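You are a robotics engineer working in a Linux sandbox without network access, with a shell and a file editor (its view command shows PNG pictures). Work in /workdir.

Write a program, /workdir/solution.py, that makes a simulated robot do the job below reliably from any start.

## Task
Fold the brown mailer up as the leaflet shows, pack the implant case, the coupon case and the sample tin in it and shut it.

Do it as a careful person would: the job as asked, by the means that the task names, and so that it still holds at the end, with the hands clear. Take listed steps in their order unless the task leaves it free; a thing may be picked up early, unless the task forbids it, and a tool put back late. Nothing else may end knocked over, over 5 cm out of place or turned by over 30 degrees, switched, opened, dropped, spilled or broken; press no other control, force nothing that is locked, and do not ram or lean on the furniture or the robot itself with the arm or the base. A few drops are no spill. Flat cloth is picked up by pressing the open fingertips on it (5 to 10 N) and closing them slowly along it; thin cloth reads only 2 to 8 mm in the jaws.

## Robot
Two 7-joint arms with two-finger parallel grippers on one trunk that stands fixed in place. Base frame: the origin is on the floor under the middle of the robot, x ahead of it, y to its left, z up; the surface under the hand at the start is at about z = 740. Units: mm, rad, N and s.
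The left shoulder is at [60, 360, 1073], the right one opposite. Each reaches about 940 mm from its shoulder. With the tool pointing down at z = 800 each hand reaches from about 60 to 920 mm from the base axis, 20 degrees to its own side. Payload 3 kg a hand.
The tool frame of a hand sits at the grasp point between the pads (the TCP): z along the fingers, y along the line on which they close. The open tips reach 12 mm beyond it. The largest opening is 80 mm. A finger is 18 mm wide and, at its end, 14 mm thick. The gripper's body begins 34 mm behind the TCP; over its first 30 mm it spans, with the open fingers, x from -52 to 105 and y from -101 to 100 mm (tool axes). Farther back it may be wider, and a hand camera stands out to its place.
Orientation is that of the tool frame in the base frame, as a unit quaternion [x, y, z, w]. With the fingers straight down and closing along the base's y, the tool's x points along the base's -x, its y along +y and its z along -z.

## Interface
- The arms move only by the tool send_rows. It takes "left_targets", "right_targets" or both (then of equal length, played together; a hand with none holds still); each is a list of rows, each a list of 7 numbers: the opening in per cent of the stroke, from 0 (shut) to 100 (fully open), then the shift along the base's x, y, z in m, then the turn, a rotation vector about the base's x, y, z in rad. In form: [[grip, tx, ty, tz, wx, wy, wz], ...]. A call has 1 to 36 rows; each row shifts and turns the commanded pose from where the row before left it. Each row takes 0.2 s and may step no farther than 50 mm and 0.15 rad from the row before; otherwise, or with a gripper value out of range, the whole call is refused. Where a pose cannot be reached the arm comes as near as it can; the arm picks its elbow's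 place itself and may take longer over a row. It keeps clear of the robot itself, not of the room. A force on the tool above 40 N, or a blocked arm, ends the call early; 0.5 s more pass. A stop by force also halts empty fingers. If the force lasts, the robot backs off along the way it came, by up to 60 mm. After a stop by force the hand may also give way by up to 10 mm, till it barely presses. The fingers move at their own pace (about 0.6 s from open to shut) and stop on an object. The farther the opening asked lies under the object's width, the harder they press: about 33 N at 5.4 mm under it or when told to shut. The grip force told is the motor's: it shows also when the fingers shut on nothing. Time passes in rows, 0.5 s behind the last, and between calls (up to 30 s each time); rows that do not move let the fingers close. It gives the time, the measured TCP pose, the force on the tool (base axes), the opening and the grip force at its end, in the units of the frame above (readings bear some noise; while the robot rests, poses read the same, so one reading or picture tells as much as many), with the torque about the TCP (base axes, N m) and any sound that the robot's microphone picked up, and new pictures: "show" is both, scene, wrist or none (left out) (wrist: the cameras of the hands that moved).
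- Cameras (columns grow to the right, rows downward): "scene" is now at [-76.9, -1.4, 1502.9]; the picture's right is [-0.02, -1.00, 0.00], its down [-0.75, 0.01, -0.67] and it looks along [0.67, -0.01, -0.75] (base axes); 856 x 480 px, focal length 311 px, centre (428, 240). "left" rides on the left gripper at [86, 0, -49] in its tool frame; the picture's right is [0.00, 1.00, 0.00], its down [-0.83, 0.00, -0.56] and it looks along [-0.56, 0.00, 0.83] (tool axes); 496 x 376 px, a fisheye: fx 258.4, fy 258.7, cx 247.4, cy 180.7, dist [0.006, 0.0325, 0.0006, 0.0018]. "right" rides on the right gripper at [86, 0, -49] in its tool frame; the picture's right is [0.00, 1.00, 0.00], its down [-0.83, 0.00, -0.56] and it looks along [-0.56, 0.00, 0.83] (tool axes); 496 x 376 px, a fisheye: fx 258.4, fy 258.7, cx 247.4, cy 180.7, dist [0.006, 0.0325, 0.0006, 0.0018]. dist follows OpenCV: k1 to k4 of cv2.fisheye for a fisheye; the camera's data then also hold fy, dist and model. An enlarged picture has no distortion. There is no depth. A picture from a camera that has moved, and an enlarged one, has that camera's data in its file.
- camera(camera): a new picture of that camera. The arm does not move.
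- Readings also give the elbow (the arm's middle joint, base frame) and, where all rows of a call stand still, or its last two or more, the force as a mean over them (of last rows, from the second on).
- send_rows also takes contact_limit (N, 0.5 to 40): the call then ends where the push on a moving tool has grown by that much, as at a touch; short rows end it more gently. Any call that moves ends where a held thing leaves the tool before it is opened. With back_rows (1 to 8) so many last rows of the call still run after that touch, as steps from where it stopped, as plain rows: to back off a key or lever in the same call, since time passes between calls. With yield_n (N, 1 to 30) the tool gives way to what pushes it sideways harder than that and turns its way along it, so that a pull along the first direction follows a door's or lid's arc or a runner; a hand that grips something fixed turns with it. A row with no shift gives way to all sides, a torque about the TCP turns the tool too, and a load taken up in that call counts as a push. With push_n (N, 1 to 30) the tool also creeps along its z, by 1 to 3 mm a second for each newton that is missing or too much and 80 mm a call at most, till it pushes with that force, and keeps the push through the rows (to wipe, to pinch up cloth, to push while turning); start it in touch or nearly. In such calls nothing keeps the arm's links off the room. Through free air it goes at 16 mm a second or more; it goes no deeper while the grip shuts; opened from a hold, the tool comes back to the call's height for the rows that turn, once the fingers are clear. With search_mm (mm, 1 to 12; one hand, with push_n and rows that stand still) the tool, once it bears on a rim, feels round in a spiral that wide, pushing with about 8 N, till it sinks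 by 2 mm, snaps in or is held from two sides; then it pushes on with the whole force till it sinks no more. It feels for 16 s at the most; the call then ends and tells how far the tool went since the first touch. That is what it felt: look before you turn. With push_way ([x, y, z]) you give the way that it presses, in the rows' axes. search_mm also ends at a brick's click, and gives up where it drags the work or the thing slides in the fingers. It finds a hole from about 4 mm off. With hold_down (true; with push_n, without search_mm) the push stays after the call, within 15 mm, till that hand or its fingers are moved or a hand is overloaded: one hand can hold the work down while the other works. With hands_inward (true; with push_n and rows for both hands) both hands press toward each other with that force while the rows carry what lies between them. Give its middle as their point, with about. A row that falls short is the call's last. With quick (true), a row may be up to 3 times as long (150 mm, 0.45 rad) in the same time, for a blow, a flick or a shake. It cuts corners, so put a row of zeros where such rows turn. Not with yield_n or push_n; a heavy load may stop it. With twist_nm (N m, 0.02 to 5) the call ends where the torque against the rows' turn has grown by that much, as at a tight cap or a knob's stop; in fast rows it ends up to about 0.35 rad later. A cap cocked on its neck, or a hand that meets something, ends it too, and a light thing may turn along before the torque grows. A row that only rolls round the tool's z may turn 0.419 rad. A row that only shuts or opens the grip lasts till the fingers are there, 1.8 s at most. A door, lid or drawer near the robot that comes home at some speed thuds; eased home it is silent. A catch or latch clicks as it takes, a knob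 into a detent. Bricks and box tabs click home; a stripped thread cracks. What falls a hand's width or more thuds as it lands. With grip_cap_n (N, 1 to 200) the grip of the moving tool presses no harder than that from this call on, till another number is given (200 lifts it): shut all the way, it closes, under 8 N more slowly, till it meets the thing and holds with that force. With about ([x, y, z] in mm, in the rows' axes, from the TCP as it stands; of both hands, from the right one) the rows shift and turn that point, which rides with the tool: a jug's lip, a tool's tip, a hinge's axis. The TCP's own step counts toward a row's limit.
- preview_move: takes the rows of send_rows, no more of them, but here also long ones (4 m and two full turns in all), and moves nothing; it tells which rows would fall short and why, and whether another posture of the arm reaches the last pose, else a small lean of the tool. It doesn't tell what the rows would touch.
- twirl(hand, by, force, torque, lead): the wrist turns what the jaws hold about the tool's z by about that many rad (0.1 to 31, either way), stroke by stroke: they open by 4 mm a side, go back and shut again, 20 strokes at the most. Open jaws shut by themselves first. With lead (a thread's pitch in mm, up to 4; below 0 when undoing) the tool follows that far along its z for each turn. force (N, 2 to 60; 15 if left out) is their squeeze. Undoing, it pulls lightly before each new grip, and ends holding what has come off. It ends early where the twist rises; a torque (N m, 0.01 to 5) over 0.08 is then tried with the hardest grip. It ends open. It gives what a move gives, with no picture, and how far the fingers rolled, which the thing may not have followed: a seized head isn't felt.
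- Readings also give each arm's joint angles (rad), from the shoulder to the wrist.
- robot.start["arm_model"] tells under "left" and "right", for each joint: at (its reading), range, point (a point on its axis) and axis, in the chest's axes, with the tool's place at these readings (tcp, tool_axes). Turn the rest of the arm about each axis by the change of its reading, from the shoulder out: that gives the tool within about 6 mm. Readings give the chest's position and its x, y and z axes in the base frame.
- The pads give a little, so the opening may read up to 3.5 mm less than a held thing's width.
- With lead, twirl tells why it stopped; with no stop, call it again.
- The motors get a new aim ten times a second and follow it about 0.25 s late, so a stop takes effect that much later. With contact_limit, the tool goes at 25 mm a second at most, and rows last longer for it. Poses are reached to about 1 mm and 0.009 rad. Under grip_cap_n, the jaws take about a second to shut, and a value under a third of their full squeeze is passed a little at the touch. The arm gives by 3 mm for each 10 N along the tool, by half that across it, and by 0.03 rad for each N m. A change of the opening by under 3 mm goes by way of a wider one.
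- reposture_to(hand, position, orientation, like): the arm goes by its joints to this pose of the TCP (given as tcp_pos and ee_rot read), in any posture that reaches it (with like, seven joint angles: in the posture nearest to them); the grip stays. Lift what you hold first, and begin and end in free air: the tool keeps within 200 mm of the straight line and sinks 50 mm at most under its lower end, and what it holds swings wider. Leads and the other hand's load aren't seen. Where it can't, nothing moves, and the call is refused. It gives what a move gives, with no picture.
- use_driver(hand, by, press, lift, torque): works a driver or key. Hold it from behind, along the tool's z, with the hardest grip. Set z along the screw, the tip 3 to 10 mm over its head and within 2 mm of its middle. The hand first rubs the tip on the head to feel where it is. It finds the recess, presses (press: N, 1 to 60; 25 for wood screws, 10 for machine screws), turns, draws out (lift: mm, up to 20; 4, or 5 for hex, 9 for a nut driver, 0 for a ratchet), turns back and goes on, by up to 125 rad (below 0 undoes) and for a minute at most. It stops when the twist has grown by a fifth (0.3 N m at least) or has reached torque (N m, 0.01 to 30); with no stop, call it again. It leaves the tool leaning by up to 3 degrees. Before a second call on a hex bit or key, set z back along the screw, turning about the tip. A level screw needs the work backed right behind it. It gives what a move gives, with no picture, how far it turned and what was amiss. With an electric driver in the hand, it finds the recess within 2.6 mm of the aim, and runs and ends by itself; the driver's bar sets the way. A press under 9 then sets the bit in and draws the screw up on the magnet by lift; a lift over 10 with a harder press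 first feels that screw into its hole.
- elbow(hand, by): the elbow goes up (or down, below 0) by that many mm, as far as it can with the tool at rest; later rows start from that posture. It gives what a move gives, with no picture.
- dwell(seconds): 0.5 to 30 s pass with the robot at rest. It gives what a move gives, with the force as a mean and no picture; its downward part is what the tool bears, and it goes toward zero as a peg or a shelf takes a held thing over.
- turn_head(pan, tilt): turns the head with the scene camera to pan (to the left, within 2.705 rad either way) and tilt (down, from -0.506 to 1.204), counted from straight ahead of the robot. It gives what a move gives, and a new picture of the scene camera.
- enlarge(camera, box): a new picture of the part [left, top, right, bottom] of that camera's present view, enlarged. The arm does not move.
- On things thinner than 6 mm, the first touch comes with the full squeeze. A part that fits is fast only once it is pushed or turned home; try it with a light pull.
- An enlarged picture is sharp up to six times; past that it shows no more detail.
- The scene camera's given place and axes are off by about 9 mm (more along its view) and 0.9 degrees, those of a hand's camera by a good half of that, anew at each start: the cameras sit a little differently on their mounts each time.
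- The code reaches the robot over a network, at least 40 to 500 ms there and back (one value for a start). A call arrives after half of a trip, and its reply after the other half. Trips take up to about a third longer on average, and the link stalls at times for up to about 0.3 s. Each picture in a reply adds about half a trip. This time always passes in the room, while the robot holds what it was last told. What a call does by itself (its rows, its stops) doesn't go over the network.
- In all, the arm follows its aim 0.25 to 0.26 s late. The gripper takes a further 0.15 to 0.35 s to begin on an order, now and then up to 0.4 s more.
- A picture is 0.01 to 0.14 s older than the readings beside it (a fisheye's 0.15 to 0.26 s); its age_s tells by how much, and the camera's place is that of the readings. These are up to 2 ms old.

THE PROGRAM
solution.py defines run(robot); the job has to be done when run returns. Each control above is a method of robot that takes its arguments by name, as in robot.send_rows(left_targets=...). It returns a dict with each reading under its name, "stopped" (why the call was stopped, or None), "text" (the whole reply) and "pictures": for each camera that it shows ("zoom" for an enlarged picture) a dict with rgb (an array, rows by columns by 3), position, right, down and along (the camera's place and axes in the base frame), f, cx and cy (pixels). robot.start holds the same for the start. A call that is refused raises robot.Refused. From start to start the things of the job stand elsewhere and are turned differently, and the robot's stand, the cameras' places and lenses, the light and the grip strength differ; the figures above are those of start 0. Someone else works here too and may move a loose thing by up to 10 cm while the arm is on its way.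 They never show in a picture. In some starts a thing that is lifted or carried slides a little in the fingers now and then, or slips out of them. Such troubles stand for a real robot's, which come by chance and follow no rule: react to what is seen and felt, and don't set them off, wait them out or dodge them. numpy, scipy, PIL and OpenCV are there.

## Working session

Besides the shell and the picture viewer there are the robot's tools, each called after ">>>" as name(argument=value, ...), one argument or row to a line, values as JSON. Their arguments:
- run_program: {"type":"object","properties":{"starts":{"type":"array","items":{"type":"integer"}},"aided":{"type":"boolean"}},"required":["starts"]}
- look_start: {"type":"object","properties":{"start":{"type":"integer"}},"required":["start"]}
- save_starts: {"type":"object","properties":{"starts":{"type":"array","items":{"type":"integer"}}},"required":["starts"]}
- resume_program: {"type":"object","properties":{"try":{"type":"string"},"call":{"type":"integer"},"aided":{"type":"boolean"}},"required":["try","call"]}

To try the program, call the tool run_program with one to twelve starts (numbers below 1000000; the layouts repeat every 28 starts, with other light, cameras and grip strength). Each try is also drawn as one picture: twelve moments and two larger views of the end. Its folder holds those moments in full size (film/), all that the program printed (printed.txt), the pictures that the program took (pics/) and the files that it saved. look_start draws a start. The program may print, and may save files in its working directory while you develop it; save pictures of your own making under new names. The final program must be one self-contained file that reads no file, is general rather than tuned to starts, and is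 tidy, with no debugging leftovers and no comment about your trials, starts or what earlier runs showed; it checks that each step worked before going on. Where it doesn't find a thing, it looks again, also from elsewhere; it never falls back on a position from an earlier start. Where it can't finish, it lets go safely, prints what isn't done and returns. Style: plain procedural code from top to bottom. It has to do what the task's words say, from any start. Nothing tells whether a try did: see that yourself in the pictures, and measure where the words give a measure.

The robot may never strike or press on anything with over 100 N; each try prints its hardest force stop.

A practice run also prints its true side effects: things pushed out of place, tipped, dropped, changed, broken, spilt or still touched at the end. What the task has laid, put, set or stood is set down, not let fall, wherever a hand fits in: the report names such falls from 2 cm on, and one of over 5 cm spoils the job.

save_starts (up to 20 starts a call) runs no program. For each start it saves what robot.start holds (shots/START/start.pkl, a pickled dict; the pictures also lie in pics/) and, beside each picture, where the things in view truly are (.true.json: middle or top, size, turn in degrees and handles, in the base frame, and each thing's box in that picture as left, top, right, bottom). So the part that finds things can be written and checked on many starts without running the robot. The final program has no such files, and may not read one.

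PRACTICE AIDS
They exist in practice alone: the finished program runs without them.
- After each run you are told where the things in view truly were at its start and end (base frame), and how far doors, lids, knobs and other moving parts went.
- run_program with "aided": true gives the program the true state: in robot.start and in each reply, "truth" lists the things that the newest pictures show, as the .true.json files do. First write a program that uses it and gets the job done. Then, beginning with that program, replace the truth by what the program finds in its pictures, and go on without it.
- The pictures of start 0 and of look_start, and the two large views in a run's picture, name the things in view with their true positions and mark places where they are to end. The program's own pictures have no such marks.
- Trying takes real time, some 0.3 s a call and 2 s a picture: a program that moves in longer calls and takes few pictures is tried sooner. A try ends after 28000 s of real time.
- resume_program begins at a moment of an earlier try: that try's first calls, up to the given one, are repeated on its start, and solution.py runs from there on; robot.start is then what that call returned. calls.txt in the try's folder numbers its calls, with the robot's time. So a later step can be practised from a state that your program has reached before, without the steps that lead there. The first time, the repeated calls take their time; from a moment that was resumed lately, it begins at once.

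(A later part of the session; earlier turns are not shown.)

```bash
cd /workdir; cat dev/steps.py dev/steps2.py
```

```text
def flap_up(h, az, hinge, L, side, final=112, lean=15):
    """friction-lift the flap whose hinge lies `hinge` from the middle toward azimuth az"""
    o = A(np.cos(np.radians(az)), np.sin(np.radians(az))); s = A(-o[1], o[0]) * side
    def W(r, z, l=0):
        R = tool(az, l, az); return tip((*(o * (hinge + r) + s), z), R), R
    goto(h, *W(L + 16, 100), 0); move(h, W(L + 16, 8), step=25); touch(h, 2)
    edge_lift(h, o, L, inB(pose(h)[0])[:2] @ o - hinge - L - 9); repb('lift')
    move(h, W(L + 20, 36), W(L + 20, 8), step=15); see('stage1', 200, (*(o * hinge), 20))
    k = L / 62
    move(h, W(L + 16, 4), W(L + 7, 4), W(L + 1, 16 * k), W(L - 7 * k, 27 * k), W(40 * k, 38 * k, lean / 2), W(11, 42 * k, lean),
         W(10.5 + 44 * k * np.cos(np.radians(final)), 44 * k * np.sin(np.radians(final)), lean), step=6); repb('in')
    move(h, W(L, 48, lean), W(L, 130, 0), step=20); see('stage2', 200, (*(o * hinge), 20))
def pinch_wall(h, v, sgn, ang, L, cam, u=0, z=34):
    """pinch an upright-ish wall whose hinge is at v and that leans toward sgn*v"""
    R = tool(cam); d = sgn * max(0, L * np.cos(np.radians(ang)) - 22)
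    goto(h, tip((u, v + d, 130), R), R, 100)
    move(h, (tip((u, v + d, z), R), R, 100, 25), (tip((u, v, z), R), R, 60, 4), (tip((u, v, z), R), R, 0)); grip(h, 0); repb('pinch')
def carry_over(h, top=156):
    p, R = aim(h); off = inB(p) - A(0, 220, 1.5)
    def P(b, l, extra=0):
        q = on('Lid', 0, 220, {'B': b, 'Lid': l}); d = q - A(0, 51.5, 1.5)
        return (B(*(q + off + extra * d / np.linalg.norm(d))), R)
    def go(*pts):
        play({h: [P(*w) for w in pts]}); repb(str(pts[-1])); look(260, (0, 80, 80))
    go(*[(b, 0, 1.5) for b in range(4, 41, 4)])
    go(*[(b, 0, 1.5) for b in range(44, 77, 4)])
    go(*[(b, 0, 1) for b in range(72, 23, -6)])
    go((30, -10), (36, -20), (42, -28), (50, -36), (60, -45))
    go(*[(b, -45 - (b - 60) * 0.3) for b in range(66, 121, 6)])
    go(*[(b, -45 - (b - 60) * 0.3) for b in range(126, top + 1, 6)])
    go(*[(b, -40) for b in (150, 140, 130, 120, 110, 100, 90)])
    grip(h, 60, 4); raw(h, [[0, 0, 15]] * 4); see('free')
def both(paths, **kw): return play(paths, **kw)
def cage(c1, yaw1=-90):
    c0, Rb0 = S['c'].copy(), S['Rb']; yaw0 = Rb0.as_euler('xyz', degrees=True)[2]; d = 1 if yaw0 > yaw1 else -1
    def W(h, c, z):
        s = -SIDE[h]; R = tool(0 if s > 0 else 180); return tip((s * (146.4 + c), -s * d * (66.5 + c), z), R), R
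    for h in SIDE: goto(h, *W(h, 8, 100), 0)
    play({h: route(h, [W(h, 8, 6)], 25) for h in SIDE})
    for h in SIDE: touch(h, 2)
    repb('down'); z = {h: aim(h)[0][2] - ZT - 12.3 + 0.9 for h in SIDE}; print(z)
    play({h: route(h, [W(h, 1, z[h])], 3) for h in SIDE}); repb('caged')
    n = int(max(abs(yaw1 - yaw0) / 3, np.linalg.norm(c1 - c0) / 8)) + 1; P = {h: [] for h in SIDE}
    for k in range(1, n + 1):
        S['c'] = c0 + (c1 - c0) * k / n; S['Rb'] = Rz(yaw0 + (yaw1 - yaw0) * k / n)
        for h in SIDE: P[h].append(W(h, 2, z[h]))
    play(P); repb('moved')
    play({h: route(h, [W(h, 5, z[h]), W(h, 5, 100)], 25) for h in SIDE})
def azv(az): return A(np.cos(np.radians(az)), np.sin(np.radians(az)), 0)
UP = A(0, 0, 1)
def lean_on(h, o, N):
    way = Bv(*-o).tolist()
    for i in range(6):
        raw(h, [[0, 0, 0]] * 5, push_n=N, push_way=way)
        if force(h) @ o > 0.7 * N: break
    repb('load'); return way
def pry(h, az, hinge, L, side, N=5, top=80):
    o = azv(az); s = A(-o[1], o[0], 0) * side; R = tool(az + 180)
    goto(h, tip(o * (hinge + L + 16) + s + UP * 100, R), R, 0); move(h, (tip(o * (hinge + L + 14) + s + UP * 6, R), R), step=25); settle(h, 0.8)
    repb('low'); way = lean_on(h, o, N)
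    p, R = aim(h); E0 = inB(p + R.apply([9, 0, 10.3]))
    def W(z, lam, over=0):
        R = tool(az + 180, lam, az)
        return tip(E0 + o * (np.sqrt(L * L - z * z) - L - over) + UP * z, R, (9, 0, 10.3)), R
    play({h: [W(z, l) for z, l in ((3, 3), (7, 7), (12, 11), (18, 12), (25, 12), (32, 12), (40, 12))]}, push_n=N, push_way=way); repb('lift')
    E0 = E0 + o * (o @ (inB(aim(h)[0]) - inB(W(40, 12)[0])))
    play({h: [W(z, 12, min(3, (z - 40) / 7)) for z in range(50, top + 1, 10)] + [W(top - 5, 12, -5), W(top - 10, 8, -20), W(top, 3, -40)]}); repb('pried')
    see('', 260, (0, 120, 40))
def pad(az, cam, lean, w):
    R = tool(cam, lean, az); s = np.sign(R.apply([0, 1, 0]) @ Bv(*azv(az)))
    return R, s
def tipz(h): p, R = pose(h); return (p + R.apply([0, 0, 12.3]))[2] - ZT
def cage(c1, yaw1=-90):
    c0, Rb0 = S['c'].copy(), S['Rb']; yaw0 = Rb0.as_euler('xyz', degrees=True)[2]; d = 1 if yaw0 > yaw1 else -1
    def W(h, c, z):
        s = -SIDE[h]; R = tool(0 if s > 0 else 180); return tip((s * (146.4 + c), -s * d * (66.5 + c), z), R), R
    for h in SIDE: goto(h, *W(h, 8, 100), 0)
    play({h: route(h, [W(h, 8, 8)], 25) for h in SIDE})
    z = {h: 2.0 for h in SIDE}
    def level(c):
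        for i in range(3):
            play({h: route(h, [W(h, c, z[h])], 2) for h in SIDE})
            e = {h: 1.4 - tipz(h) for h in SIDE}
            if max(map(abs, e.values())) < 0.35: break
            for h in SIDE: z[h] += 0.8 * e[h]
        repb('level')
    level(8); level(2)
    n = int(max(abs(yaw1 - yaw0) / 1.5, np.linalg.norm(c1 - c0) / 4)) + 1; P = {h: [] for h in SIDE}
    for k in range(1, n + 1):
        S['c'] = c0 + (c1 - c0) * k / n; S['Rb'] = Rz(yaw0 + (yaw1 - yaw0) * k / n)
        for h in SIDE: P[h].append(W(h, 2, z[h]))
        if k % 12 == 0 or k == n:
            play(P); repb('moved'); P = {h: [] for h in SIDE}
            for h in SIDE: z[h] += 0.7 * (1.4 - tipz(h))
    play({h: route(h, [W(h, 3, z[h] + 6), W(h, 5, 100)], 25) for h in SIDE})
def settle(h, z):
    for i in range(5):
        e = z - tipz(h)
        if abs(e) < 0.3: break
        n = int(abs(e) / 1.5) + 1; raw(h, [[0, 0, 0.9 * e / n]] * n)
def padpose(P, az, cam, lam, d, w=80):
    R, s = pad(az, cam, lam, w); return tip(A(*P), R, (0, s * w / 2, 12.3 - d)), R
def seesaw(edge, u=-25):
    ve = inB(A(edge, S['c'][1], ZT))[1]; print('edge v', ve)
    def Wa(lean, tilt, z=0):
        R, s = pad(-90, 0, lean, 80); t = np.radians(tilt); r = ve + 111
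        return tip((u, ve - r * np.cos(t), 3 + z - r * np.sin(t)), R, (0, s * 54, 12.3)), R
    goto('left', *padpose((u, 288, 120), 90, 180, 12, 0), 100); goto('right', *Wa(16, 0, 100), 100)
    play({'left': route('left', [padpose((u, 290, 12), 90, 180, 12, 0)], 20), 'right': route('right', [Wa(16, 0, 5)], 20)})
    play({'right': [Wa(16, t) for t in (-4, 0, 3, 6, 9, 12, 14)]}); repb('pressed'); see('', 260, (0, 80, 40), False)
    move('left', padpose((u, 281, 12), 90, 180, 12, 0), padpose((u, 273, 12), 90, 180, 12, 0), step=2.5); repb('in'); see('', 260, (0, 80, 40), False)
    play({'right': [Wa(l, t) for l, t in ((12, 13), (8, 10), (5, 7), (2, 3), (0, 0), (-1.5, -3))]}); repb('rocked'); see('', 260, (0, 80, 40), False)
    touch('right', 20, hold_down=True); repb('held'); see('', 260, (0, 80, 40), True)
    p, R = aim('left'); s = pad(90, 180, 12, 80)[1]; E = inB(p + R.apply([0, s * 40, 12.3 - 20])); print('edge', E)
    H = A(0, 51.5, 1.5); r = np.hypot(*(E - H)[1:]); t0 = np.degrees(np.arctan2(*(E - H)[:0:-1]))
    def P(t):
        q = r - min(4, (t - t0) * 0.25); return H + A(u, q * np.cos(np.radians(t)), q * np.sin(np.radians(t)))
    play({'left': [padpose(P(t), 90, 180, 12, 20) for t in np.arange(t0 + 2, 30, 2.5)]}); repb('30'); see('', 260, (0, 120, 60), False)
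    play({'left': [padpose(P(t), 90, 180, 12 * (65 - t) / 35, 20) for t in np.arange(30, 66, 5)]}); repb('65'); see('', 260, (0, 80, 100), False)
    move('left', padpose(P(45) + (0, 8, 0), 90, 180, 0, 20), padpose(P(30) + (0, 12, 10), 90, 180, 0, 0), padpose(P(30) + (0, 12, 80), 90, 180, 0, 0), step=15); see('free', 260, (0, 80, 100))
def tool2(cam, lu=0, lv=0):
    """camera side at azimuth cam; the body leans toward +u by lu, then toward +v by lv"""
    return S['Rb'] * Rx(-lv) * Ry(lu) * Rz(cam - 180) * DOWN
def padat(P, R, az, d, w):
    """the pad of the finger on side az touches P at d from its tip"""
    s = np.sign(R.apply([0, 1, 0]) @ Bv(*azv(az)))
    return tip(A(*P), R, (0, s * w / 2, 12.3 - d)), R, w / 0.8
def side_holder(h, u=155, N=25, lean=18, g=75):
    s = -SIDE[h]; R = tool2(0 if s > 0 else 180, s * lean)
    goto(h, tip((s * u, 0, 120), R), R, g); move(h, (tip((s * u, 0, 11), R), R), step=25); hold(h, N); repb('holder')
def front_wall(h='left', u=60, top=155):
    R = tool2(180, -8, -22)
    def E(t, r=69): t = np.radians(t); return A(u, -51.5 - r * np.cos(t), 1.5 + r * np.sin(t))
    goto(h, *padat(E(0) + (0, -14, 110), R, -90, 22, 80)[:2], 100)
    move(h, padat(E(0) + (0, -14, 30), R, -90, 22, 80), step=25); move(h, padat(E(0) + (0, -12, 0), R, -90, 22, 80), padat(E(0) + (0, -2, 0), R, -90, 22, 80), step=8); repb('at edge')
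    play({h: [padat(E(t, 71 - min(3, t / 12)), R, -90, 22, 80) for t in range(3, 43, 3)]}); repb('42'); see('', 220, (0, -20, 30), False)
    play({h: [padat(E(t), R, -90, 20, 80) for t in range(48, 111, 6)]}); repb('108'); see('', 220, (0, -20, 30), False)
    def T(t, r=50):
        n = A(0, -np.sin(np.radians(t)), -np.cos(np.radians(t)))
        return padat(E(t, r) + 1.5 * n, R, -90, 0, 80)
    play({h: [T(t) for t in range(114, top + 1, 6)] + [T(top)]}); repb('top'); see('', 220, (0, -20, 30), False)
    play({h: [T(t) for t in range(top - 10, 70, -10)]}); raw(h, [[0, 0, 25]] * 4); see('free', 220, (0, -20, 30), False)
def tuck_pose(b, l, d, u, r=38, lu=-5):
    """hand that pinches the tuck r from its crease; d is the tuck's direction"""
    R = tool2(180, lu, 90 - d); t = np.radians(d)
    return B(*(on('Lid', u, 220, {'B': b, 'Lid': l}) + r * A(0, np.cos(t), np.sin(t)))), R
def raise_back(h='left', u=30, b0=19):
    def E(t, r=230.5): t = np.radians(t); return A(u, 51.5 + r * np.cos(t), 1.5 + r * np.sin(t))
    def P(t, r, d=24): return padat(E(t, r), tool2(180, -5, 12 * min(1, (90 - t) / 40)), 90, d, 80)
    p, R, g = P(b0, 244)
    goto(h, p + (0, 0, 70), R, 100); move(h, (p, R), step=20)
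    play({h: [P(b0, 238), P(b0, 233)] + [P(t, 231 - min(3, (t - b0) / 5)) for t in np.arange(b0 + 3, 91, 4)] + [P(90, 228)]}); repb('90'); see('', 260, (0, 50, 120), False)
    R = tool2(180, -5, 0)
    play({h: [padat(E(90), R, 90, 36, w) for w in (80, 60, 40, 20, 3)] + [tuck_pose(90, 0, 90, u) + (0,)] * 3}); repb('pinched'); see('', 260, (0, 50, 120), False)
def chain_to(h, u, a, b, n):
    play({h: [tuck_pose(*(A(*a) + (A(*b) - A(*a)) * k / n), u) for k in range(1, n + 1)]}); repb(str(b)); see('', 260, (0, 80, 100), False)
def grasp_on(panel, u, v, az, ang, flip=False, back=0):
    """hand lying in the panel's plane, its wrist toward azimuth az of the flat blank"""
    Q, t = frames(ang)[panel]; z = -azv(az); y = UP * (-1 if flip else 1)
    R = S['Rb'] * Rot.from_matrix(Q @ np.c_[np.cross(y, z), y, z])
    return B(*(Q @ (A(u, v, 1.5) - back * z) + t)), R
def dwell(s): return call('dwell', seconds=s)
def raise_back(h='left', u=30, b0=19):
    def E(t, r=230.5): t = np.radians(t); return A(u, 51.5 + r * np.cos(t), 1.5 + r * np.sin(t))
    def P(t, r, d=24): return padat(E(t, r), tool2(180, -5, 12 * min(1, (90 - t) / 40)), 90, d, 80)
    p, R, g = P(b0, 244)
    goto(h, p + (0, 0, 70), R, 100); move(h, (p, R), step=20)
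    play({h: [P(b0, 238), P(b0, 233)] + [P(t, 231 - min(3, (t - b0) / 5)) for t in np.arange(b0 + 3, 91, 4)] + [P(90, 228)]}); dwell(3); repb('90'); see('', 260, (0, 50, 120), False)
    play({h: [P(t, 229) for t in range(84, 38, -7)]}); raw(h, [[0, 0, 20]] * 4); see('free', 260, (0, 50, 120), False)
def lid_back(h='left', b0=48):
    def G(b, l, back=0): return grasp_on('Lid', -85, 205, 140, {'B': b, 'Lid': l}, True, back)
    goto(h, *G(b0, 0, 110), 100); move(h, G(b0, 0), step=20); see('astride', 260, (0, 80, 80), False); grip(h, 0, 5); repb('pinched')
    W = [(b0, 0), (b0 + 7, -25), (75, -50), (110, -80), (135, -100), (146, -108), (87, -61)]
    for a, b in zip(W, W[1:]):
        n = int(np.abs(A(*a) - b).max() / 3.5) + 2
        play({h: [G(*(A(*a) + (A(*b) - A(*a)) * k / n)) for k in range(1, n + 1)]}); repb(str(b)); see('', 260, (0, 80, 80), False)
        if b[0] == 146: dwell(4)
    grip(h, 60, 4); move(h, G(87, -61, 110), step=20); see('free', 260, (0, 80, 80), False)
EAR = [(130, 88, 48), (130, 58, 48), (123, 30, 47), (108, 16, 44), (90, 18, 41), (80, 27, 40), (75, 38, 40), (73, 46, 40)]
def ear(h, t, first=False):
    s = -SIDE[h]; R = tool2(-90); W = lambda p, dz=0: (tip((s * p[0], t * p[1], p[2] + dz), R), R)
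    if first: goto(h, *W(EAR[0], 110), 0)
    move(h, W(EAR[0], 70), W(EAR[0]), step=20)
    for p in EAR[1:]: move(h, W(p), step=6); repb(str(p), h[0]); see('', 200, (0, 0, 40), False)
    move(h, W((82, 20, 44)), W((106, 12, 48)), W((126, 20, 52)), step=10); move(h, W((126, 20, 118)), step=20); see('free', 200, (0, 0, 40), False)
def ear_pose(s, t, u, v, va, z):
    """outer finger at (u, v), inner finger at va, for the corner (s, t)"""
    psi = np.arcsin((v - va) / 94); c = A(s * (u - 47 * np.cos(psi)), t * (v + va) / 2, z)
    R = tool2(-90 + s * t * np.degrees(psi)); return tip(c, R), R
EAR = [(128, 93, 35, 46), (128, 84, 50, 46), (128, 60, 50, 46), (124, 38, 50, 46), (110, 22, 50, 44), (92, 20, 46, 42), (78, 28, 44, 42), (69, 38, 44, 42)]
def ear(h, t, first=False):
    s = -SIDE[h]; W = lambda p, dz=0: ear_pose(s, t, *p[:3], p[3] + dz)
    if first: goto(h, *W(EAR[0], 110), 100)
    move(h, W(EAR[0], 70), W(EAR[0]), step=20)
    for p in EAR[1:]:
        r = move(h, W(p), step=6); repb(str(p), h[0]); see('', 200, (0, 0, 40), False)
        if r['stopped']: raise SystemExit
    dwell(2)
    move(h, W((80, 24, 38, 44)), W((104, 16, 34, 46)), W((124, 20, 30, 50)), step=10); move(h, W((124, 20, 30, 116)), step=20); see('free', 200, (0, 0, 40), False)
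def turned(pose_, P, axis, deg):
    Q = Rot.from_rotvec(np.radians(deg) * Bv(*axis)); c = B(*P)
    return c + Q.apply(pose_[0] - c), Q * pose_[1]
def wall_grip(s, f=90, u=55, r=52):
    R = tool2(0 if s > 0 else 180, s * 28); return turned((B(s * u, -51.5, 1.5 + r), R), (0, -51.5, 1.5), (1, 0, 0), 90 - f)
def pinch_front(h, f):
    s = -SIDE[h]; p, R = wall_grip(s, f); back = R.apply([0, 0, -1])
    goto(h, p + 90 * back + (0, 0, 40), R, 100); move(h, (p + 60 * back, R), (p, R), step=20); grip(h, 0, 5); repb('pinch')
    play({h: [wall_grip(s, a) for a in np.linspace(f, 90, 8)]}); see('upright', 220, (0, 0, 40), False)
def side_lift(h):
    s = -SIDE[h]; g = other(h); p0 = aim(g); az = 0 if s > 0 else 180
    roll = lambda a: turned(p0, (-s * 93.5, 0, 0), (0, -s, 0), a)
    play({g: [roll(a) for a in (2, 4, 6, 8, 10)]}); repb('rolled'); see('', 300, (0, 0, 40), False)
    def E(o, r=145): t = np.radians(o); return A(s * (93.5 + r * np.cos(t)), 0, 1.5 + r * np.sin(t))
    def P(o, r, d=22): return padat(E(o, r), tool2(-90, s * 15 * min(1, (90 - o) / 40)), az, d, 80)
    p, R, _ = P(16, 165); goto(h, p + (0, 0, 90), R, 100); move(h, (p, R), step=20); move(h, P(18, 152), P(20, 146), step=4); repb('ramp')
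    play({h: [P(o, 145) for o in np.linspace(22, 40, 8)], g: [roll(a) for a in np.linspace(9, 0, 8)]}); repb('40'); see('', 300, (0, 0, 40), False)
    touch(g, 10, hold_down=True); repb('held'); see('', 300, (0, 0, 40), True)
    play({h: [P(o, 143) for o in np.linspace(44, 94, 12)]}); repb('94'); see('', 300, (0, 0, 40), False)
    play({h: [P(o, 143) for o in np.linspace(88, 40, 7)]}); raw(h, [[0, 0, 20]] * 3); see('free', 300, (0, 0, 40), False)
def side_roll(h, o0):
    s = -SIDE[h]; R = tool2(-90)
    def K(u, z, w): return tip((s * (u + w / 2), 0, z), R), R, w / 0.8
    def E(o, d=18): t = np.radians(o); return K(93.5 + 145 * np.cos(t) + 16, 1.5 + 145 * np.sin(t) - d, 46)
    def F(phi, r): t = np.radians(phi); return K(90 - r * np.sin(t) + 5 * np.cos(t) + 14, 70 + r * np.cos(t) + 4 * np.sin(t), 46)
    def G(psi, r): t = np.radians(psi); u = 86.7 - r * np.cos(t) - 1.5 * np.sin(t); return K(u, 70.5 - r * np.sin(t) + 1.5 * np.cos(t), 95.5 - u)
    p = E(o0 - 12)[0]; move(h, (p + (0, 0, 75), R, 57), (p, R), step=20)
    def go(tag, path):
        r = play({h: path}); repb(tag); see('', 220, (s * 60, 0, 40), False)
        if r['stopped']: raise SystemExit
    go('up', [E(o) for o in np.arange(o0 - 8, 91, 4)])
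    go('45', [F(a, 55) for a in range(5, 46, 7)]); go('90', [F(a, 52) for a in range(50, 91, 8)])
    go('down 40', [G(a, 36) for a in range(0, 41, 8)]); go('down 70', [G(a, 40) for a in range(46, 71, 6)])
    go('down 88', [G(a, 42) for a in range(74, 89, 4)])
    go('squeeze', [G(90, 42)[:2] + (0,)] * 5)
    go('open', [G(90, 42)[:2] + (45,)] * 4); raw(h, [[0, 0, 20]] * 5); see('free', 220, (0, 0, 40), False)
def play0(paths, **kw): return _play(paths, **kw)
_play = play
def play(paths, **kw):
    import re
    for k in range(6):
        fine = {}
        for h in paths:
            fine[h], last = [], aim(h)
            for w in paths[h]: fine[h] += [x + tuple(w[2:3]) for x in line(last[0], last[1], w[0], w[1], 45, 0.14)]; last = w
        n = max(map(len, fine.values())); done = 0
        for i in range(0, n, 36):
            r = _play({h: (p[i:i + 36] or p[-1:]) for h, p in fine.items()}, **kw)
            if r['stopped']: break
        if not r['stopped'] or 'left the tool' not in r['text']: return r
        done = i + int(re.search(r'stopped in row (\d+)', r['text']).group(1)) - 1 if 'stopped in row' in r['text'] else n
        paths = {h: (p[done:] or p[-1:]) for h, p in fine.items()}
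    return r
def posture(h, p, R, tilts=(20, 10, 30, 40, 0)):
    best = None
    for k, tilt in enumerate(tilts):
        for q7 in (-2.4, -0.8, 0.8):
            q = ik(h, p, R, A(0.2, 0.3, 0.2, 2.0, 0, 1.0, q7), np.radians(tilt))
            if q is None: continue
            cost = 0.05 * k + np.sum(np.maximum(0, 0.6 - margin(h, q)) ** 2) * 4 + 0.05 * (q[0] ** 2 + q[2] ** 2) + 0.1 * q[4] ** 2 + 2 * max(0, 0.3 - q[5])
            if best is None or cost < best[0]: best = cost, q
    return None if best is None else best[1]
_goto2 = goto
def goto(h, p, R, grip=None):
    r = _goto2(h, p, R, grip)
    if np.linalg.norm(pose(h)[0] - p) > 8: repb('GOTO FAILED'); raise SystemExit
    return r
def jq(h): return np.round(joints(h), 1).tolist()
def front_wall(h='left', u=60, top=156):
    R = tool2(180, -8, -22)
    def E(t, r=69): t = np.radians(t); return A(u, -51.5 - r * np.cos(t), 1.5 + r * np.sin(t))
    goto(h, *padat(E(0) + (0, -14, 110), R, -90, 22, 80)[:2], 100)
    move(h, padat(E(0) + (0, -14, 30), R, -90, 22, 80), step=25); move(h, padat(E(0) + (0, -12, 0), R, -90, 22, 80), padat(E(0) + (0, -2, 0), R, -90, 22, 80), step=8)
    play({h: [padat(E(t, 71 - min(3, t / 12)), R, -90, 22, 80) for t in range(3, 43, 3)]}); repb('42')
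    def T(t, r=54):
        n = A(0, -np.sin(np.radians(t)), -np.cos(np.radians(t)))
        return padat(E(t, r) + 1.5 * n, R, -90, 0, 80)
    play({h: [padat(E(t), R, -90, 20, 80) for t in range(48, 111, 6)] + [T(t) for t in range(114, 139, 6)]}); repb('138')
    for t in range(144, 170, 3):
        play({h: [T(t)] * 2}); repb('t%d' % t, 'l'); see('', 220, (0, -20, 30), False)
        if np.linalg.norm(force(h)) > 17: break
    play({h: [T(t) for t in range(top - 10, 80, -10)]}); raw(h, [[0, 0, 25]] * 4); see('free', 220, (0, -20, 30), True)
def lid_back(h='left', b0=46):
    def G(b, l, back=0): return grasp_on('Lid', -85, 205, 140, {'B': b, 'Lid': l}, True, back)
    goto(h, *G(b0, 0, 110), 100); move(h, G(b0, 0), step=20); grip(h, 0, 5); repb('pinched'); print(jq(h))
    W = [(b0, 0), (b0 + 7, -25), (75, -50), (110, -80), (135, -100), (144, -106), (87, -61)]
    for a, b in zip(W, W[1:]):
        n = int(np.abs(A(*a) - b).max() / 3.5) + 2
        play({h: [G(*(A(*a) + (A(*b) - A(*a)) * k / n)) for k in range(1, n + 1)]}); repb(str(b)); see('', 260, (0, 80, 80), False)
    grip(h, 60, 4); move(h, G(87, -61, 110), step=20); see('free', 260, (0, 80, 80), True)
def let_go(h, z=150):
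    p, R = aim(h); move(h, (p + (0, 0, 15), R), step=5); rise(h, z)
def carry(h, to, f=80):
    s = -SIDE[h]; R = tool2(0 if s > 0 else 180)
    def W(a): return B(s * 35, -51.5 - 56 * np.cos(np.radians(a)), 57), R
    goto(h, W(f)[0] + (0, 0, 80), R, 100); move(h, W(f), step=20); move(h, W(90) + (30,), step=3); grip(h, 0, 4); repb('pinch')
    let_go(other(h)); home(other(h))
    c0 = S['c']; S['c'] = A(*to, ZT); S['Rb'] = Rz(-90); R = tool2(0 if s > 0 else 180)
    move(h, W(90), step=8); grip(h, 60, 4); rise(h, 150); see('carried', 260, (0, 40, 40), False)
def side_holder(h, u=155, N=25, lean=18, g=75):
    s = -SIDE[h]; R = tool2(0 if s > 0 else 180, s * lean)
    goto(h, tip((s * u, 0, 120), R), R, g); move(h, (tip((s * u, 0, 9), R), R), step=25); hold(h, N); repb('holder'); print(jq(h))
EARS = [(131, 78, 48, 38), (128, 60, 48, 38), (124, 38, 48, 38), (110, 22, 48, 38), (92, 20, 46, 38), (78, 28, 44, 38), (69, 38, 44, 38)]
def ear(h, t, first=False):
    s = -SIDE[h]; W = lambda p, dz=0: ear_pose(s, t, *p[:3], p[3] + dz)
    start = [(160, 94, 39, 46), (160, 94, 63, 38), (134, 94, 63, 38)] if t > 0 else [(131, 104, 39, 38)]
    if first: goto(h, *W(start[0], 110), 100)
    move(h, W(start[0], 80), W(start[0]), step=20)
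    for p in start[1:] + EARS:
        r = move(h, W(p), step=6); repb(str(p), h[0]); see('', 200, (0, 0, 40), False)
        if r['stopped']: raise SystemExit
    move(h, W((80, 24, 38, 40)), W((104, 16, 34, 44)), W((124, 20, 30, 50)), step=10); move(h, W((124, 20, 30, 126)), step=20); see('free', 200, (0, 0, 40), True); print(jq(h))
def postures(h, p, R):
    found = []
    for tilt in (0, 10, 20, 30, 40, 50):
        for q7 in (-2.4, -0.8, 0.8):
            q = ik(h, p, R, A(0.2, 0.3, 0.2, 2.0, 0, 1.0, q7), np.radians(tilt))
            if q is None or any(np.abs(q - k).max() < 0.1 for _, k in found): continue
            room = gap(q, joints('right')) if h == 'left' else gap(joints('left'), q)
            cost = ((tilt - 25) / 60) ** 2 + np.sum(np.maximum(0, 0.6 - margin(h, q)) ** 2) * 4 + 0.05 * (q[0] ** 2 + q[2] ** 2) + 0.05 * q[4] ** 2 + 2 * max(0, 0.3 - q[5]) + max(0, 40 - room) / 40
            found.append((cost, q))
    return [q for _, q in sorted(found, key=lambda f: f[0])]
def goto(h, p, R, grip=None):
    if 'arm' not in S: arm_setup(S['robot'].start if 'arm_model' in S['robot'].start else ARM0)
    if grip is not None and grip != S['grip'][h]:
        S['grip'][h] = grip; raw(h, [[0, 0, 0]])
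    for like in [{'like': q.tolist()} for q in postures(h, p, R)[:4]] + [{}]:
        try: r = call('reposture_to', hand=h, position=[float(x) for x in p], orientation=R.as_quat().tolist(), **like)
        except S['robot'].Refused as e: print('   refused', h, np.round(like.get('like', 0), 1).tolist()); continue
        if np.linalg.norm(pose(h)[0] - p) < 8: S.setdefault('aim', {})[h] = (A(*p), R); return r
        repb('GOTO SHORT'); sync(h)
    raise SystemExit
def let_go(h, z=150):
    raw(h, [[0, 0, 0]] * 4, push_n=1, push_way=[0, 0, -1]); repb('eased', h[0]); raw(h, [[0, 0, 1.5], [0, 0, 3], [0, 0, 8]]); rise(h, z)
SAFE = 240
def reach(h, p, R, g=None, z=SAFE):
    rise(h, z); q = A(p[0], p[1], max(p[2], ZT + z)); goto(h, q, R, g)
    if q[2] > p[2]: move(h, (p, R), step=35)
def home(h): reach(h, A(430, SIDE[h] * 400, ZT + SAFE + 20), DOWN)
_play2 = play
def play(paths, **kw):
    r = _play2(paths, **kw)
    if r['stopped'] and 'contact_limit' not in kw or 'out of reach' in r['text']: see('abort', 260, (0, 40, 40), False); raise SystemExit
    return r
def carry(h, to, f=86):
    s = -SIDE[h]; R = tool2(0 if s > 0 else 180)
    def W(a): return B(s * 35, -51.5 - 56 * np.cos(np.radians(a)), 57), R
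    reach(h, *W(f), 100); move(h, W(90) + (30,), step=3); grip(h, 0, 4); repb('pinch')
    let_go(other(h)); home(other(h))
    S['c'] = A(*to, ZT); S['Rb'] = Rz(-90); R = tool2(0 if s > 0 else 180)
    move(h, W(90), step=8); grip(h, 60, 4); rise(h, 150); see('carried', 260, (0, 40, 40), False)
def side_holder(h, u=155, N=25, lean=18, g=75):
    s = -SIDE[h]; R = tool2(0 if s > 0 else 180, s * lean)
    reach(h, tip((s * u, 0, 30), R), R, g); move(h, (tip((s * u, 0, 8), R), R), step=10); hold(h, N); repb('holder'); print(jq(h))
EARS = [(131, 80, 48, 36), (128, 60, 48, 38), (124, 38, 48, 38), (110, 22, 48, 38), (92, 20, 46, 38), (78, 28, 44, 38), (69, 38, 44, 38)]
def ear(h, t, first=False, show=True):
    s = -SIDE[h]; W = lambda p, dz=0: ear_pose(s, t, *p[:3], p[3] + dz)
    start = [(162, 101, 39, 50), (162, 101, 66, 34), (134, 101, 66, 34)] if t > 0 else [(131, 104, 39, 36)]
    if first: reach(h, *W(start[0], 80), 100)
    move(h, W(start[0], 80), W(start[0]), step=20)
    if show:
        for p in start[1:] + EARS: move(h, W(p), step=6); repb(str(p), h[0]); see('', 200, (0, 0, 40), False)
    else: move(h, *[W(p) for p in start[1:] + EARS], step=6); repb('over', h[0]); see('', 200, (0, 0, 40), False)
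    move(h, W((80, 24, 38, 40)), W((104, 16, 34, 44)), W((124, 20, 30, 50)), step=10); move(h, W((124, 20, 30, 126)), step=20); see('free', 200, (0, 0, 40), True); print(jq(h))
```

```bash
cd /workdir; cat dev/steps3.py; cat dev/e46.py dev/e47.py
```

```text
def ear_grip(s, b=90, lean=6):
    R = tool2(-90, 0, lean); return B(*on('eRB' if s > 0 else 'eLB', s * 121, 101.5, {'B': b, 'eRB': 90, 'eLB': 90})), R
def pinch_ear(h, b0):
    s = -SIDE[h]; p, R = ear_grip(s, b0, 28); back = R.apply([0, 0, -1]); o = Bv(s * 6, 0, 0)
    move(h, (p + o + 70 * back, R, 60), step=25); move(h, (p + o + 40 * back, R), (p + o, R), step=15); move(h, (p, R, 20), step=3); grip(h, 0, 4); repb('ear pinched'); see('', 220, (0, 0, 40), False)
    play({h: [ear_grip(s, b, 6 + 22 * (90 - b) / (90 - b0)) for b in np.linspace(b0, 90, 12)]}); repb('upright'); see('', 220, (0, 0, 40), False)
def nudge_front(h, u):
    R = tool2(-90, 0, -12)
    move(h, (tip((u, -105, 130), R), R, 0), (tip((u, -105, 45), R), R), step=25); move(h, (tip((u, -62, 45), R), R), step=6); repb('nudged'); see('', 220, (0, 0, 40), False)
    move(h, (tip((u, -85, 45), R), R), step=6); move(h, (tip((u, -85, 130), R), R), step=25); see('', 220, (0, 0, 40), True)
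def side_lift(h, v=-22, lv=-12):
    s = -SIDE[h]; g = other(h); p0 = aim(g); az = 0 if s > 0 else 180
    roll = lambda a: turned(p0, (-s * 93.5, 0, 0), (0, -s, 0), a)
    def E(o, r=145): t = np.radians(o); return A(s * (93.5 + r * np.cos(t)), v, 1.5 + r * np.sin(t))
    def P(o, r, d=22, w=80): return padat(E(o, r), tool2(-90, s * 15 * min(1, (90 - o) / 40), lv * min(1, max(0, o - 30) / 30)), az, d, w)
    p, R, _ = P(16, 165); move(h, (p + (0, 0, 110), R, 100), step=30)
    play({g: [roll(a) for a in (2, 4, 6, 8, 10)]}); repb('rolled'); see('', 300, (0, 0, 40), False)
    move(h, (p, R), step=20); move(h, P(18, 152), P(20, 146), step=4); repb('ramp')
    play({h: [P(o, 145) for o in np.linspace(22, 40, 8)], g: [roll(a) for a in np.linspace(9, 0, 8)]}); repb('40'); see('', 300, (0, 0, 40), False)
    touch(g, 20, hold_down=True); repb('held'); see('', 300, (0, 0, 40), True)
    play({h: [P(o, 143, 22, w) for o, w in zip(np.linspace(44, 94, 12), np.linspace(76, 30, 12))]}); repb('94'); see('', 300, (0, 0, 40), False)
    play({h: [P(o, 143, 22, 30) for o in np.linspace(88, 40, 7)]}); raw(h, [[0, 0, 20]] * 3); see('free', 300, (0, 0, 40), False)
def side_roll(h, o0, v=-26, lv=-12):
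    s = -SIDE[h]; R = tool2(-90, 0, lv)
    def K(u, z, w): return tip((s * (u + w / 2), v, z), R), R, w / 0.8
    def E(o, d=18): t = np.radians(o); return K(93.5 + 145 * np.cos(t) + 16, 1.5 + 145 * np.sin(t) - d, 46)
    def F(phi, r): t = np.radians(phi); return K(90 - r * np.sin(t) + 5 * np.cos(t) + 14, 70 + r * np.cos(t) + 4 * np.sin(t), 46)
    def G(psi, r): t = np.radians(psi); u = 86.7 - r * np.cos(t) - 1.5 * np.sin(t); return K(u, 70.5 - r * np.sin(t) + 1.5 * np.cos(t), 95.5 - u)
    p = E(o0 - 12)[0]; move(h, (p + (0, 0, 75), R, 57), (p, R), step=20)
    def go(tag, path): play({h: path}); repb(tag); see('', 220, (s * 60, 0, 40), False)
    go('up', [E(o) for o in np.arange(o0 - 8, 91, 4)])
    go('45', [F(a, 55) for a in range(5, 46, 7)]); go('90', [F(a, 52) for a in range(50, 91, 8)])
    go('down 40', [G(a, 36) for a in range(0, 41, 8)]); go('down 70', [G(a, 40) for a in range(46, 71, 6)])
    go('down 88', [G(a, 42) for a in range(74, 89, 4)])
    go('squeeze', [G(90, 42)[:2] + (0,)] * 5)
def pinch_ear(h, b0):
    s = -SIDE[h]; p, R = ear_grip(s, b0, 28); back = R.apply([0, 0, -1]); o = Bv(s * 6, 0, 0)
    move(h, (p + o + 70 * back, R, 60), step=25); move(h, (p + o + 40 * back, R), (p + o, R), step=15); move(h, (p, R, 20), step=3); grip(h, 0, 7, grip_cap_n=3); repb('ear pinched'); see('', 220, (0, 0, 40), False)
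    play({h: [ear_grip(s, b, 6 + 22 * (92 - b) / (92 - b0)) for b in np.linspace(b0, 92, 12)]}); repb('upright'); see('', 220, (0, 0, 40), False)
    grip(h, 0, 4, grip_cap_n=200); repb('tight')
def preview(paths):
    n = max(map(len, paths.values())); rows = {}
    for h, path in paths.items():
        p, R = aim(h); rr = []
        for i in range(n):
            w = path[min(i, len(path) - 1)]
            rr.append([float(w[2] if len(w) > 2 else S['grip'][h]), *((w[0] - p) / 1000).tolist(), *(w[1] * R.inv()).as_rotvec().tolist()]); p, R = w[:2]
        rows[h + '_targets'] = rr
    return S['robot'].preview_move(**rows)['text']
def roll_path(s, v, lv):
    R = tool2(-90, 0, lv)
    def K(u, z, w): return tip((s * (u + w / 2), v, z), R), R, w / 0.8
    def E(o, d=18): t = np.radians(o); return K(93.5 + 145 * np.cos(t) + 16, 1.5 + 145 * np.sin(t) - d, 46)
    def F(phi, r): t = np.radians(phi); return K(90 - r * np.sin(t) + 5 * np.cos(t) + 14, 70 + r * np.cos(t) + 4 * np.sin(t), 46)
    def G(psi, r): t = np.radians(psi); u = 86.7 - r * np.cos(t) - 1.5 * np.sin(t); return K(u, 70.5 - r * np.sin(t) + 1.5 * np.cos(t), 95.5 - u)
    return [E(60), E(90), F(20, 55), F(45, 55), F(70, 52), F(90, 52), G(0, 36), G(40, 36), G(70, 40), G(90, 42)]
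def repb(tag='', hands='lr'):
    r = S['r']
    print('#%d %s' % (S.get('n',0), tag), *['| %s %s F%s w%.1f/%.0f' % (h[0], inB(A(*r[h + '_tcp_pos'])+pose(h)[1].apply([0,0,12])), S['Rb'].inv().apply(r[h + '_contact_force']), r[h+'_grip_width'], r[h+'_finger_force']) for h in ('left', 'right') if h[0] in hands])
    for l in r['text'].split('\n'):
        if not any(l.startswith(k) for k in ('clock','left_','right_','chest','head pan','left joints','right joints','stops so far')): print('    >', l[:130])
def pinch_ear(h, b0):
    s = -SIDE[h]; p, R = ear_grip(s, b0, 28); back = R.apply([0, 0, -1]); o = Bv(s * 6, 0, 0)
    move(h, (p + o + 70 * back, R, 60), step=25); move(h, (p + o + 40 * back, R), (p + o, R), step=15); move(h, (p, R, 20), step=3); grip(h, 0, 7, grip_cap_n=3); repb('ear pinched'); see('', 220, (0, 0, 40), False)
    play({h: [ear_grip(s, b, 20 + 8 * (77 - b) / (77 - b0)) for b in np.linspace(b0, 77, 8)]}); repb('77'); see('', 220, (0, 0, 40), False)
    grip(h, 0, 4, grip_cap_n=200); repb('tight'); grip(h, 0, 8); repb('tight')
def side_lift(h, v=-22, lv=-12):
    s = -SIDE[h]; g = other(h); p0 = aim(g); az = 0 if s > 0 else 180
    roll = lambda a: turned(p0, (-s * 93.5, 0, 0), (0, -s, 0), a)
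    def E(o, r=145): t = np.radians(o); return A(s * (93.5 + r * np.cos(t)), v, 1.5 + r * np.sin(t))
    def P(o, r, d=22, w=80): return padat(E(o, r), tool2(-90, s * 15 * min(1, (90 - o) / 40), lv * min(1, max(0, o - 30) / 30)), az, d, w)
    p, R, _ = P(16, 165); move(h, (p + (0, 0, 110), R, 100), step=30)
    play({g: [roll(a) for a in (2, 4, 6, 8, 10)]}); repb('rolled'); see('', 300, (0, 0, 40), False)
    move(h, (p, R), step=20); move(h, P(18, 152), P(20, 146), step=4); repb('ramp')
    play({h: [P(o, 145) for o in np.linspace(22, 40, 8)], g: [roll(a) for a in np.linspace(9, 0, 8)]}); repb('40'); see('', 300, (0, 0, 40), False)
    play({h: [P(o, 143, 22, w) for o, w in zip(np.linspace(44, 85, 10), np.linspace(76, 30, 10))]}); repb('85'); see('', 300, (0, 0, 40), False)
    play({g: [turned(p0, (0, 51.5, 1.5), (1, 0, 0), a) for a in np.linspace(2, 14, 5)]}); repb('B up'); see('', 300, (0, 0, 40), False)
    touch(g, 12, hold_down=True); repb('held'); see('', 300, (0, 0, 40), True)
    play({h: [P(o, 143, 22, 30) for o in np.linspace(80, 36, 7)]}); raw(h, [[0, 0, 20]] * 3); see('free', 300, (0, 0, 40), False)
def nudge_front(h, u):
    R = tool2(-90, 0, -12); w = np.sign(u) * 140
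    move(h, (tip((w, -100, 130), R), R, 0), (tip((w, -100, 60), R), R), (tip((u, -100, 48), R), R), step=25); move(h, (tip((u, -61, 48), R), R), step=6); repb('nudged'); see('', 220, (0, 0, 40), False)
    move(h, (tip((u, -95, 48), R), R), step=8); move(h, (tip((w, -100, 60), R), R), (tip((w, -100, 140), R), R), step=25); see('', 220, (0, 0, 40), True)
def latch(h, v=-26, lv=-12):
    s = -SIDE[h]; R = tool2(-90, 0, lv)
    def K(u, z, w): return tip((s * (u + w / 2), v, z), R), R, w / 0.8
    play({h: [K(95.2 - w, 36, w) for w in (22, 19, 16, 13, 11, 9, 9, 9)]}); repb('squeezed'); see('', 220, (s * 60, 0, 40), False)
    for z in (33, 31, 29, 27, 25, 23):
        play({h: [K(86.2, z, 9)] * 2}); repb('z%d' % z); see('', 220, (s * 60, 0, 40), False)
        if force(h)[2] > 24: break
    play({h: [K(86.2, 31, 9)] * 2})
    grip(h, 30, 4); see('open', 220, (s * 60, 0, 40), False); raw(h, [[0,0,20]]*3); see('free', 220, (0, 0, 40), False)
def hand_zoom(h, P, half=40):
    pic = call('camera', camera=h)['pictures'][h]; c = project(pic, B(*P))[0]; w = half * pic['f'] / np.linalg.norm(B(*P) - pic['position'])
    return call('enlarge', camera=h, box=[int(c[0] - w), int(c[1] - w * .75), int(c[0] + w), int(c[1] + w * .75)])
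def fine(tag, s=-1):
    r = zoom_at(B(s * 60, 0, 40), 220); a = {SHORT.get(t['name'].replace('brown mailer ', '')): t['now'] for t in r['truth'] if 'now' in t}; n = 'L' if s < 0 else 'R'
    print('    ', tag, {k: a.get(k) for k in ('o' + n, 't' + n, 'i' + n, 'F', 'B')})
def latch(h, v=-33, lv=-4):
    s = -SIDE[h]; R = tool2(-90, 0, lv)
    def K(z, w, ask=None): return tip((s * (95.2 - w / 2), v, z), R), R, (ask or w) / 0.8
    play({h: [K(36, w) for w in (22, 22, 22, 19, 16, 13, 11)] + [K(36, 9, 7)] * 4}); repb('squeezed'); fine('', s)
    for z in (31, 28, 26, 24, 22, 20, 18):
        play({h: [K(z, 9, 7)] * 2}); repb('z%d' % z); fine('', s)
        if force(h)[2] > 28: break
    play({h: [K(30, 9, 7)] * 2})
    grip(h, 30, 4); fine('open', s); raw(h, [[0,0,20]]*3); see('free', 220, (0, 0, 40), False)
def ear_flat(h, u=62):
    s = -SIDE[h]; R = tool2(0 if s > 0 else 180)
    def W(u, v0, v1, z=38, ask=None): return tip((s * u, (v0 + v1) / 2, z), R), R, (v1 - v0 if ask is None else ask) / 0.8
    move(h, W(122, -82, -28, 130), step=25); move(h, W(122, -82, -28), step=20); move(h, W(u, -82, -28), step=6); repb('swept', h[0]); see('', 200, (0, 0, 40), False)
    play({h: [W(u, -53 - k * 29, -48 + k * 20) for k in (0.8, 0.6, 0.4, 0.2, 0.1)] + [W(u, -53, -50, ask=0)] * 4}); repb('flat', h[0]); see('', 200, (0, 0, 40), False)
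    play({h: [W(u, -53.5, v) for v in (-46, -46, -40, -32, -24, -16, -8, 0, 8, 8)]}); see('opened', 200, (0, 0, 40), False)
    move(h, W(u, -62, 8), W(u, -62, 8, 130), step=20); see('free', 200, (0, 0, 40), False)
def pinch_ear(h, b0, b1=76):
    s = -SIDE[h]; L = lambda b: 6 + 90 - b; p, R = ear_grip(s, b0, L(b0)); back = R.apply([0, 0, -1]); o = Bv(s * 6, 0, 0)
    move(h, (p + o + (0, 0, 75), R, 60), step=25); move(h, (p + o, R), step=15); move(h, (p, R, 20), step=3); grip(h, 0, 4); repb('ear pinched'); see('', 220, (0, 0, 40), False)
    play({h: [ear_grip(s, b, L(b)) for b in np.linspace(b0, b1, 8)]}); repb('76'); see('', 220, (0, 0, 40), False)
def side_roll(h, o0, v=-28, lv=-10):
    s = -SIDE[h]; R = tool2(-90, 0, lv); g = other(h)
    def K(u, z, w): return tip((s * (u + w / 2), v, z), R), R, w / 0.8
    def E(o, d=18): t = np.radians(o); return K(93.5 + 145 * np.cos(t) + 16, 1.5 + 145 * np.sin(t) - d, 46)
    def F(phi, r): t = np.radians(phi); return K(90 - r * np.sin(t) + 5 * np.cos(t) + 14, 70 + r * np.cos(t) + 4 * np.sin(t), 46)
    def G(psi, r): t = np.radians(psi); u = 86.7 - r * np.cos(t) - 1.5 * np.sin(t); return K(u, 70.5 - r * np.sin(t) + 1.5 * np.cos(t), 95.5 - u)
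    p = E(o0 - 12)[0]; move(h, (p + (0, 0, 75), R, 57), (p, R), step=20)
    play({h: [E(o) for o in np.arange(o0 - 8, 91, 4)] + [F(a, 55) for a in range(5, 46, 7)] + [F(a, 52) for a in range(50, 91, 8)]}); repb('90'); fine('', s)
    play({h: [G(a, 36) for a in range(0, 41, 8)] + [G(a, 40) for a in range(46, 71, 6)]}); repb('70'); fine('', s)
    raw(g, [[0, 0, 0]] * 4, push_n=2, push_way=[0, 0, -1])
def latch(h, v=-31, lv=-6):
    s = -SIDE[h]; R = tool2(-90, 0, lv)
    def K(z, w, ask=None): return tip((s * (95.2 - w / 2), v, z), R), R, (ask or w) / 0.8
    play({h: [K(36, w) for w in (22, 22, 19, 16, 13, 11)] + [K(36, 9, 7)] * 4}); repb('squeezed'); fine('', s)
    for z in (30, 26, 22, 19):
        play({h: [K(z, 9, 7)] * 3}); repb('z%d' % z); fine('', s)
        if force(h)[2] > 22: break
    play({h: [K(30, 9, 7)] * 2})
    grip(h, 30, 4); raw(h, [[0,0,20]]*3); see('free', 220, (0, 0, 40), False)
def front_jaws(h, u, v0, v1, z=38, ask=None):
    s = -SIDE[h]; R = tool2(0 if s > 0 else 180)
    return tip((s * u, (v0 + v1) / 2, z), R), R, (v1 - v0 if ask is None else ask) / 0.8
def ear_flat(h, u=62):
    W = lambda *a, **k: front_jaws(h, *a, **k)
    move(h, W(122, -82, -28, 130), step=25); move(h, W(122, -82, -28), step=20); move(h, W(u, -82, -28), step=6)
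    play({h: [W(u, -55 - k * 27, -48 + k * 20) for k in (0.8, 0.6, 0.4, 0.2, 0.1)] + [W(u, -53, -46, ask=0)] * 4}); repb('flat', h[0])
def ear_free(h, u=62):
    W = lambda *a, **k: front_jaws(h, *a, **k)
    play({h: [W(u, -53.5, v) for v in (-44, -44, -40, -32, -24, -16, -8, 0, 8, 8)]})
    move(h, W(u, -62, 8), W(u, -62, 8, 130), step=20); see('free', 200, (0, 0, 40), False)
def pinch_front(h, u=62):
    W = lambda *a, **k: front_jaws(h, *a, **k)
    move(h, W(u + 60, -80, -25, 130), W(u, -80, -25, 130), W(u, -80, -25), step=25); play({h: [W(u, -53, -50, ask=w) for w in (40, 20, 0, 0, 0, 0)]}); repb('front pinched')
def side_lift(h):
    s = -SIDE[h]; g = other(h); p0 = aim(g); az = 0 if s > 0 else 180
    roll = lambda a: turned(p0, (-s * 93.5, 0, 0), (0, -s, 0), a)
    def E(o, r=145): t = np.radians(o); return A(s * (93.5 + r * np.cos(t)), 0, 1.5 + r * np.sin(t))
    def P(o, r, d=22, w=80): return padat(E(o, r), tool2(-90, s * 15 * min(1, (90 - o) / 40)), az, d, w)
    p, R, _ = P(16, 165); move(h, (p + (0, 0, 110), R, 100), step=30)
    play({g: [roll(a) for a in (2, 4, 6, 8, 10)]}); repb('rolled'); see('', 300, (0, 0, 40), False)
    move(h, (p, R), step=20); move(h, P(18, 152), P(20, 146), step=4)
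    play({h: [P(o, 145) for o in np.linspace(22, 40, 8)], g: [roll(a) for a in np.linspace(9, 0, 8)]}); repb('40'); see('', 300, (0, 0, 40), False)
    play({h: [P(o, 143, 22, w) for o, w in zip(np.linspace(44, 85, 10), np.linspace(76, 30, 10))]}); repb('85'); see('', 300, (0, 0, 40), False)
    play({h: [P(o, 143, 22, 30) for o in np.linspace(80, 36, 7)]}); raw(h, [[0, 0, 20]] * 3); see('free', 300, (0, 0, 40), False)
def ear(h, t, first=False, show=False):
    s = -SIDE[h]; W = lambda p, dz=0: ear_pose(s, t, *p[:3], p[3] + dz)
    start = [(162, 101, 39, 50), (162, 101, 66, 34), (134, 101, 66, 34)] if t > 0 else [(131, 104, 39, 36)]
    if first: reach(h, *W(start[0], 80), 100)
    move(h, W(start[0], 80), W(start[0]), step=20)
    move(h, *[W(p) for p in start[1:] + (EARS if t > 0 else EARS[:-1])], step=6); repb('over', h[0]); see('', 200, (0, 0, 40), False)
    move(h, W((84, 24, 38, 40)), W((104, 16, 34, 44)), W((124, 20, 30, 50)), step=10); move(h, W((124, 20, 30, 126)), step=20)
def pinch_ear(h, b0, b1=90):
    s = -SIDE[h]; L = lambda b: 6 + 90 - b; p, R = ear_grip(s, b0, L(b0)); o = Bv(s * 6, 0, 0)
    move(h, (p + o + Bv(s * 60, 0, 90), R, 60), (p + o + (0, 0, 75), R), step=25); move(h, (p + o, R), step=15); move(h, (p, R, 20), step=3); grip(h, 0, 4); repb('ear pinched'); see('', 220, (0, 0, 40), False)
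    play({h: [ear_grip(s, b, L(b)) for b in np.linspace(b0, b1, 12)]}); repb('90'); see('', 220, (0, 0, 40), False)
def latch(h, v=-31, lv=-6):
    s = -SIDE[h]; R = tool2(-90, 0, lv)
    def K(z, w, ask=None): return tip((s * (95.2 - w / 2), v, z), R), R, (ask or w) / 0.8
    play({h: [K(36, w) for w in (22, 22, 19, 16, 13, 11)] + [K(36, 9, 7)] * 4}); repb('squeezed'); fine('', s)
    for z in (30, 26, 22, 19):
        play({h: [K(z, 9, 7)] * 3}); repb('z%d' % z); fine('', s)
        if force(h)[2] > 22: break
    play({h: [K(30, 9, 7)] * 2})
def hold_wall(h, v=20, lv=6):
    s = -SIDE[h]; R = tool2(-90, 0, lv)
    move(h, (tip((s * 90, v, 100), R), R, 45), (tip((s * 90, v, 42), R), R), step=20); grip(h, 0, 4); repb('wall held'); see('', 220, (0, 0, 40), False)
def run(robot):
    resume(robot); S['grip']={'left':60,'right':75}
    carry('left',(490,0)); side_holder('right',195,20,6); see('', 260, (0, 40, 40), True)
    ear('left',1,True,False); ear('left',-1,False,False); ear_flat('left'); ear_free('left')
    side_holder('left',195,20,6); let_go('right'); see('', 260, (0, 40, 40), True)
    ear('right',1,True,False); ear('right',-1,False,False); ear_flat('right')
    let_go('left', 130); see('', 260, (0, 40, 40), True); side_lift('left')
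    ear_free('right'); R = tool2(-90); move('right', (tip((220, 0, 150), R), R)); pinch_front('left'); see('', 260, (0, 40, 40), True); side_lift('right')
    see('', 260, (0, 40, 40), True)
def run(robot):
    resume(robot); S['grip']={'left':0,'right':37.5}
    pinch_ear('right', 56)
    grip('left', 60, 3); move('left', front_jaws('left', 62, -76, -28, 120), front_jaws('left', 200, -76, -28, 150), step=25)
    touch('right', 12, hold_down=True); see('held', 220, (0, 0, 40), True)
    side_roll('left', 39); latch('left')
    grip('left', 45, 3); rise('left', 110); move('left', (aim('left')[0] + Bv(-60, 0, 20), None))
    grip('right', 30, 3); see('open', 220, (0, 0, 40), False); rise('right', 140); R = tool2(-90); move('right', (tip((220, 0, 150), R), R)); see('free', 220, (0, 0, 40), True)
    hold_wall('left'); touch('left', 6, hold_down=True); see('held', 220, (0, 0, 40), True)
    side_roll('right', 40); latch('right')
    grip('right', 45, 3); rise('right', 110); move('right', (aim('right')[0] + Bv(120, 0, 60), None))
    grip('left', 45, 3); rise('left', 110); move('left', (aim('left')[0] + Bv(-120, 0, 60), None)); see('free', 220, (0, 0, 40), True)
```

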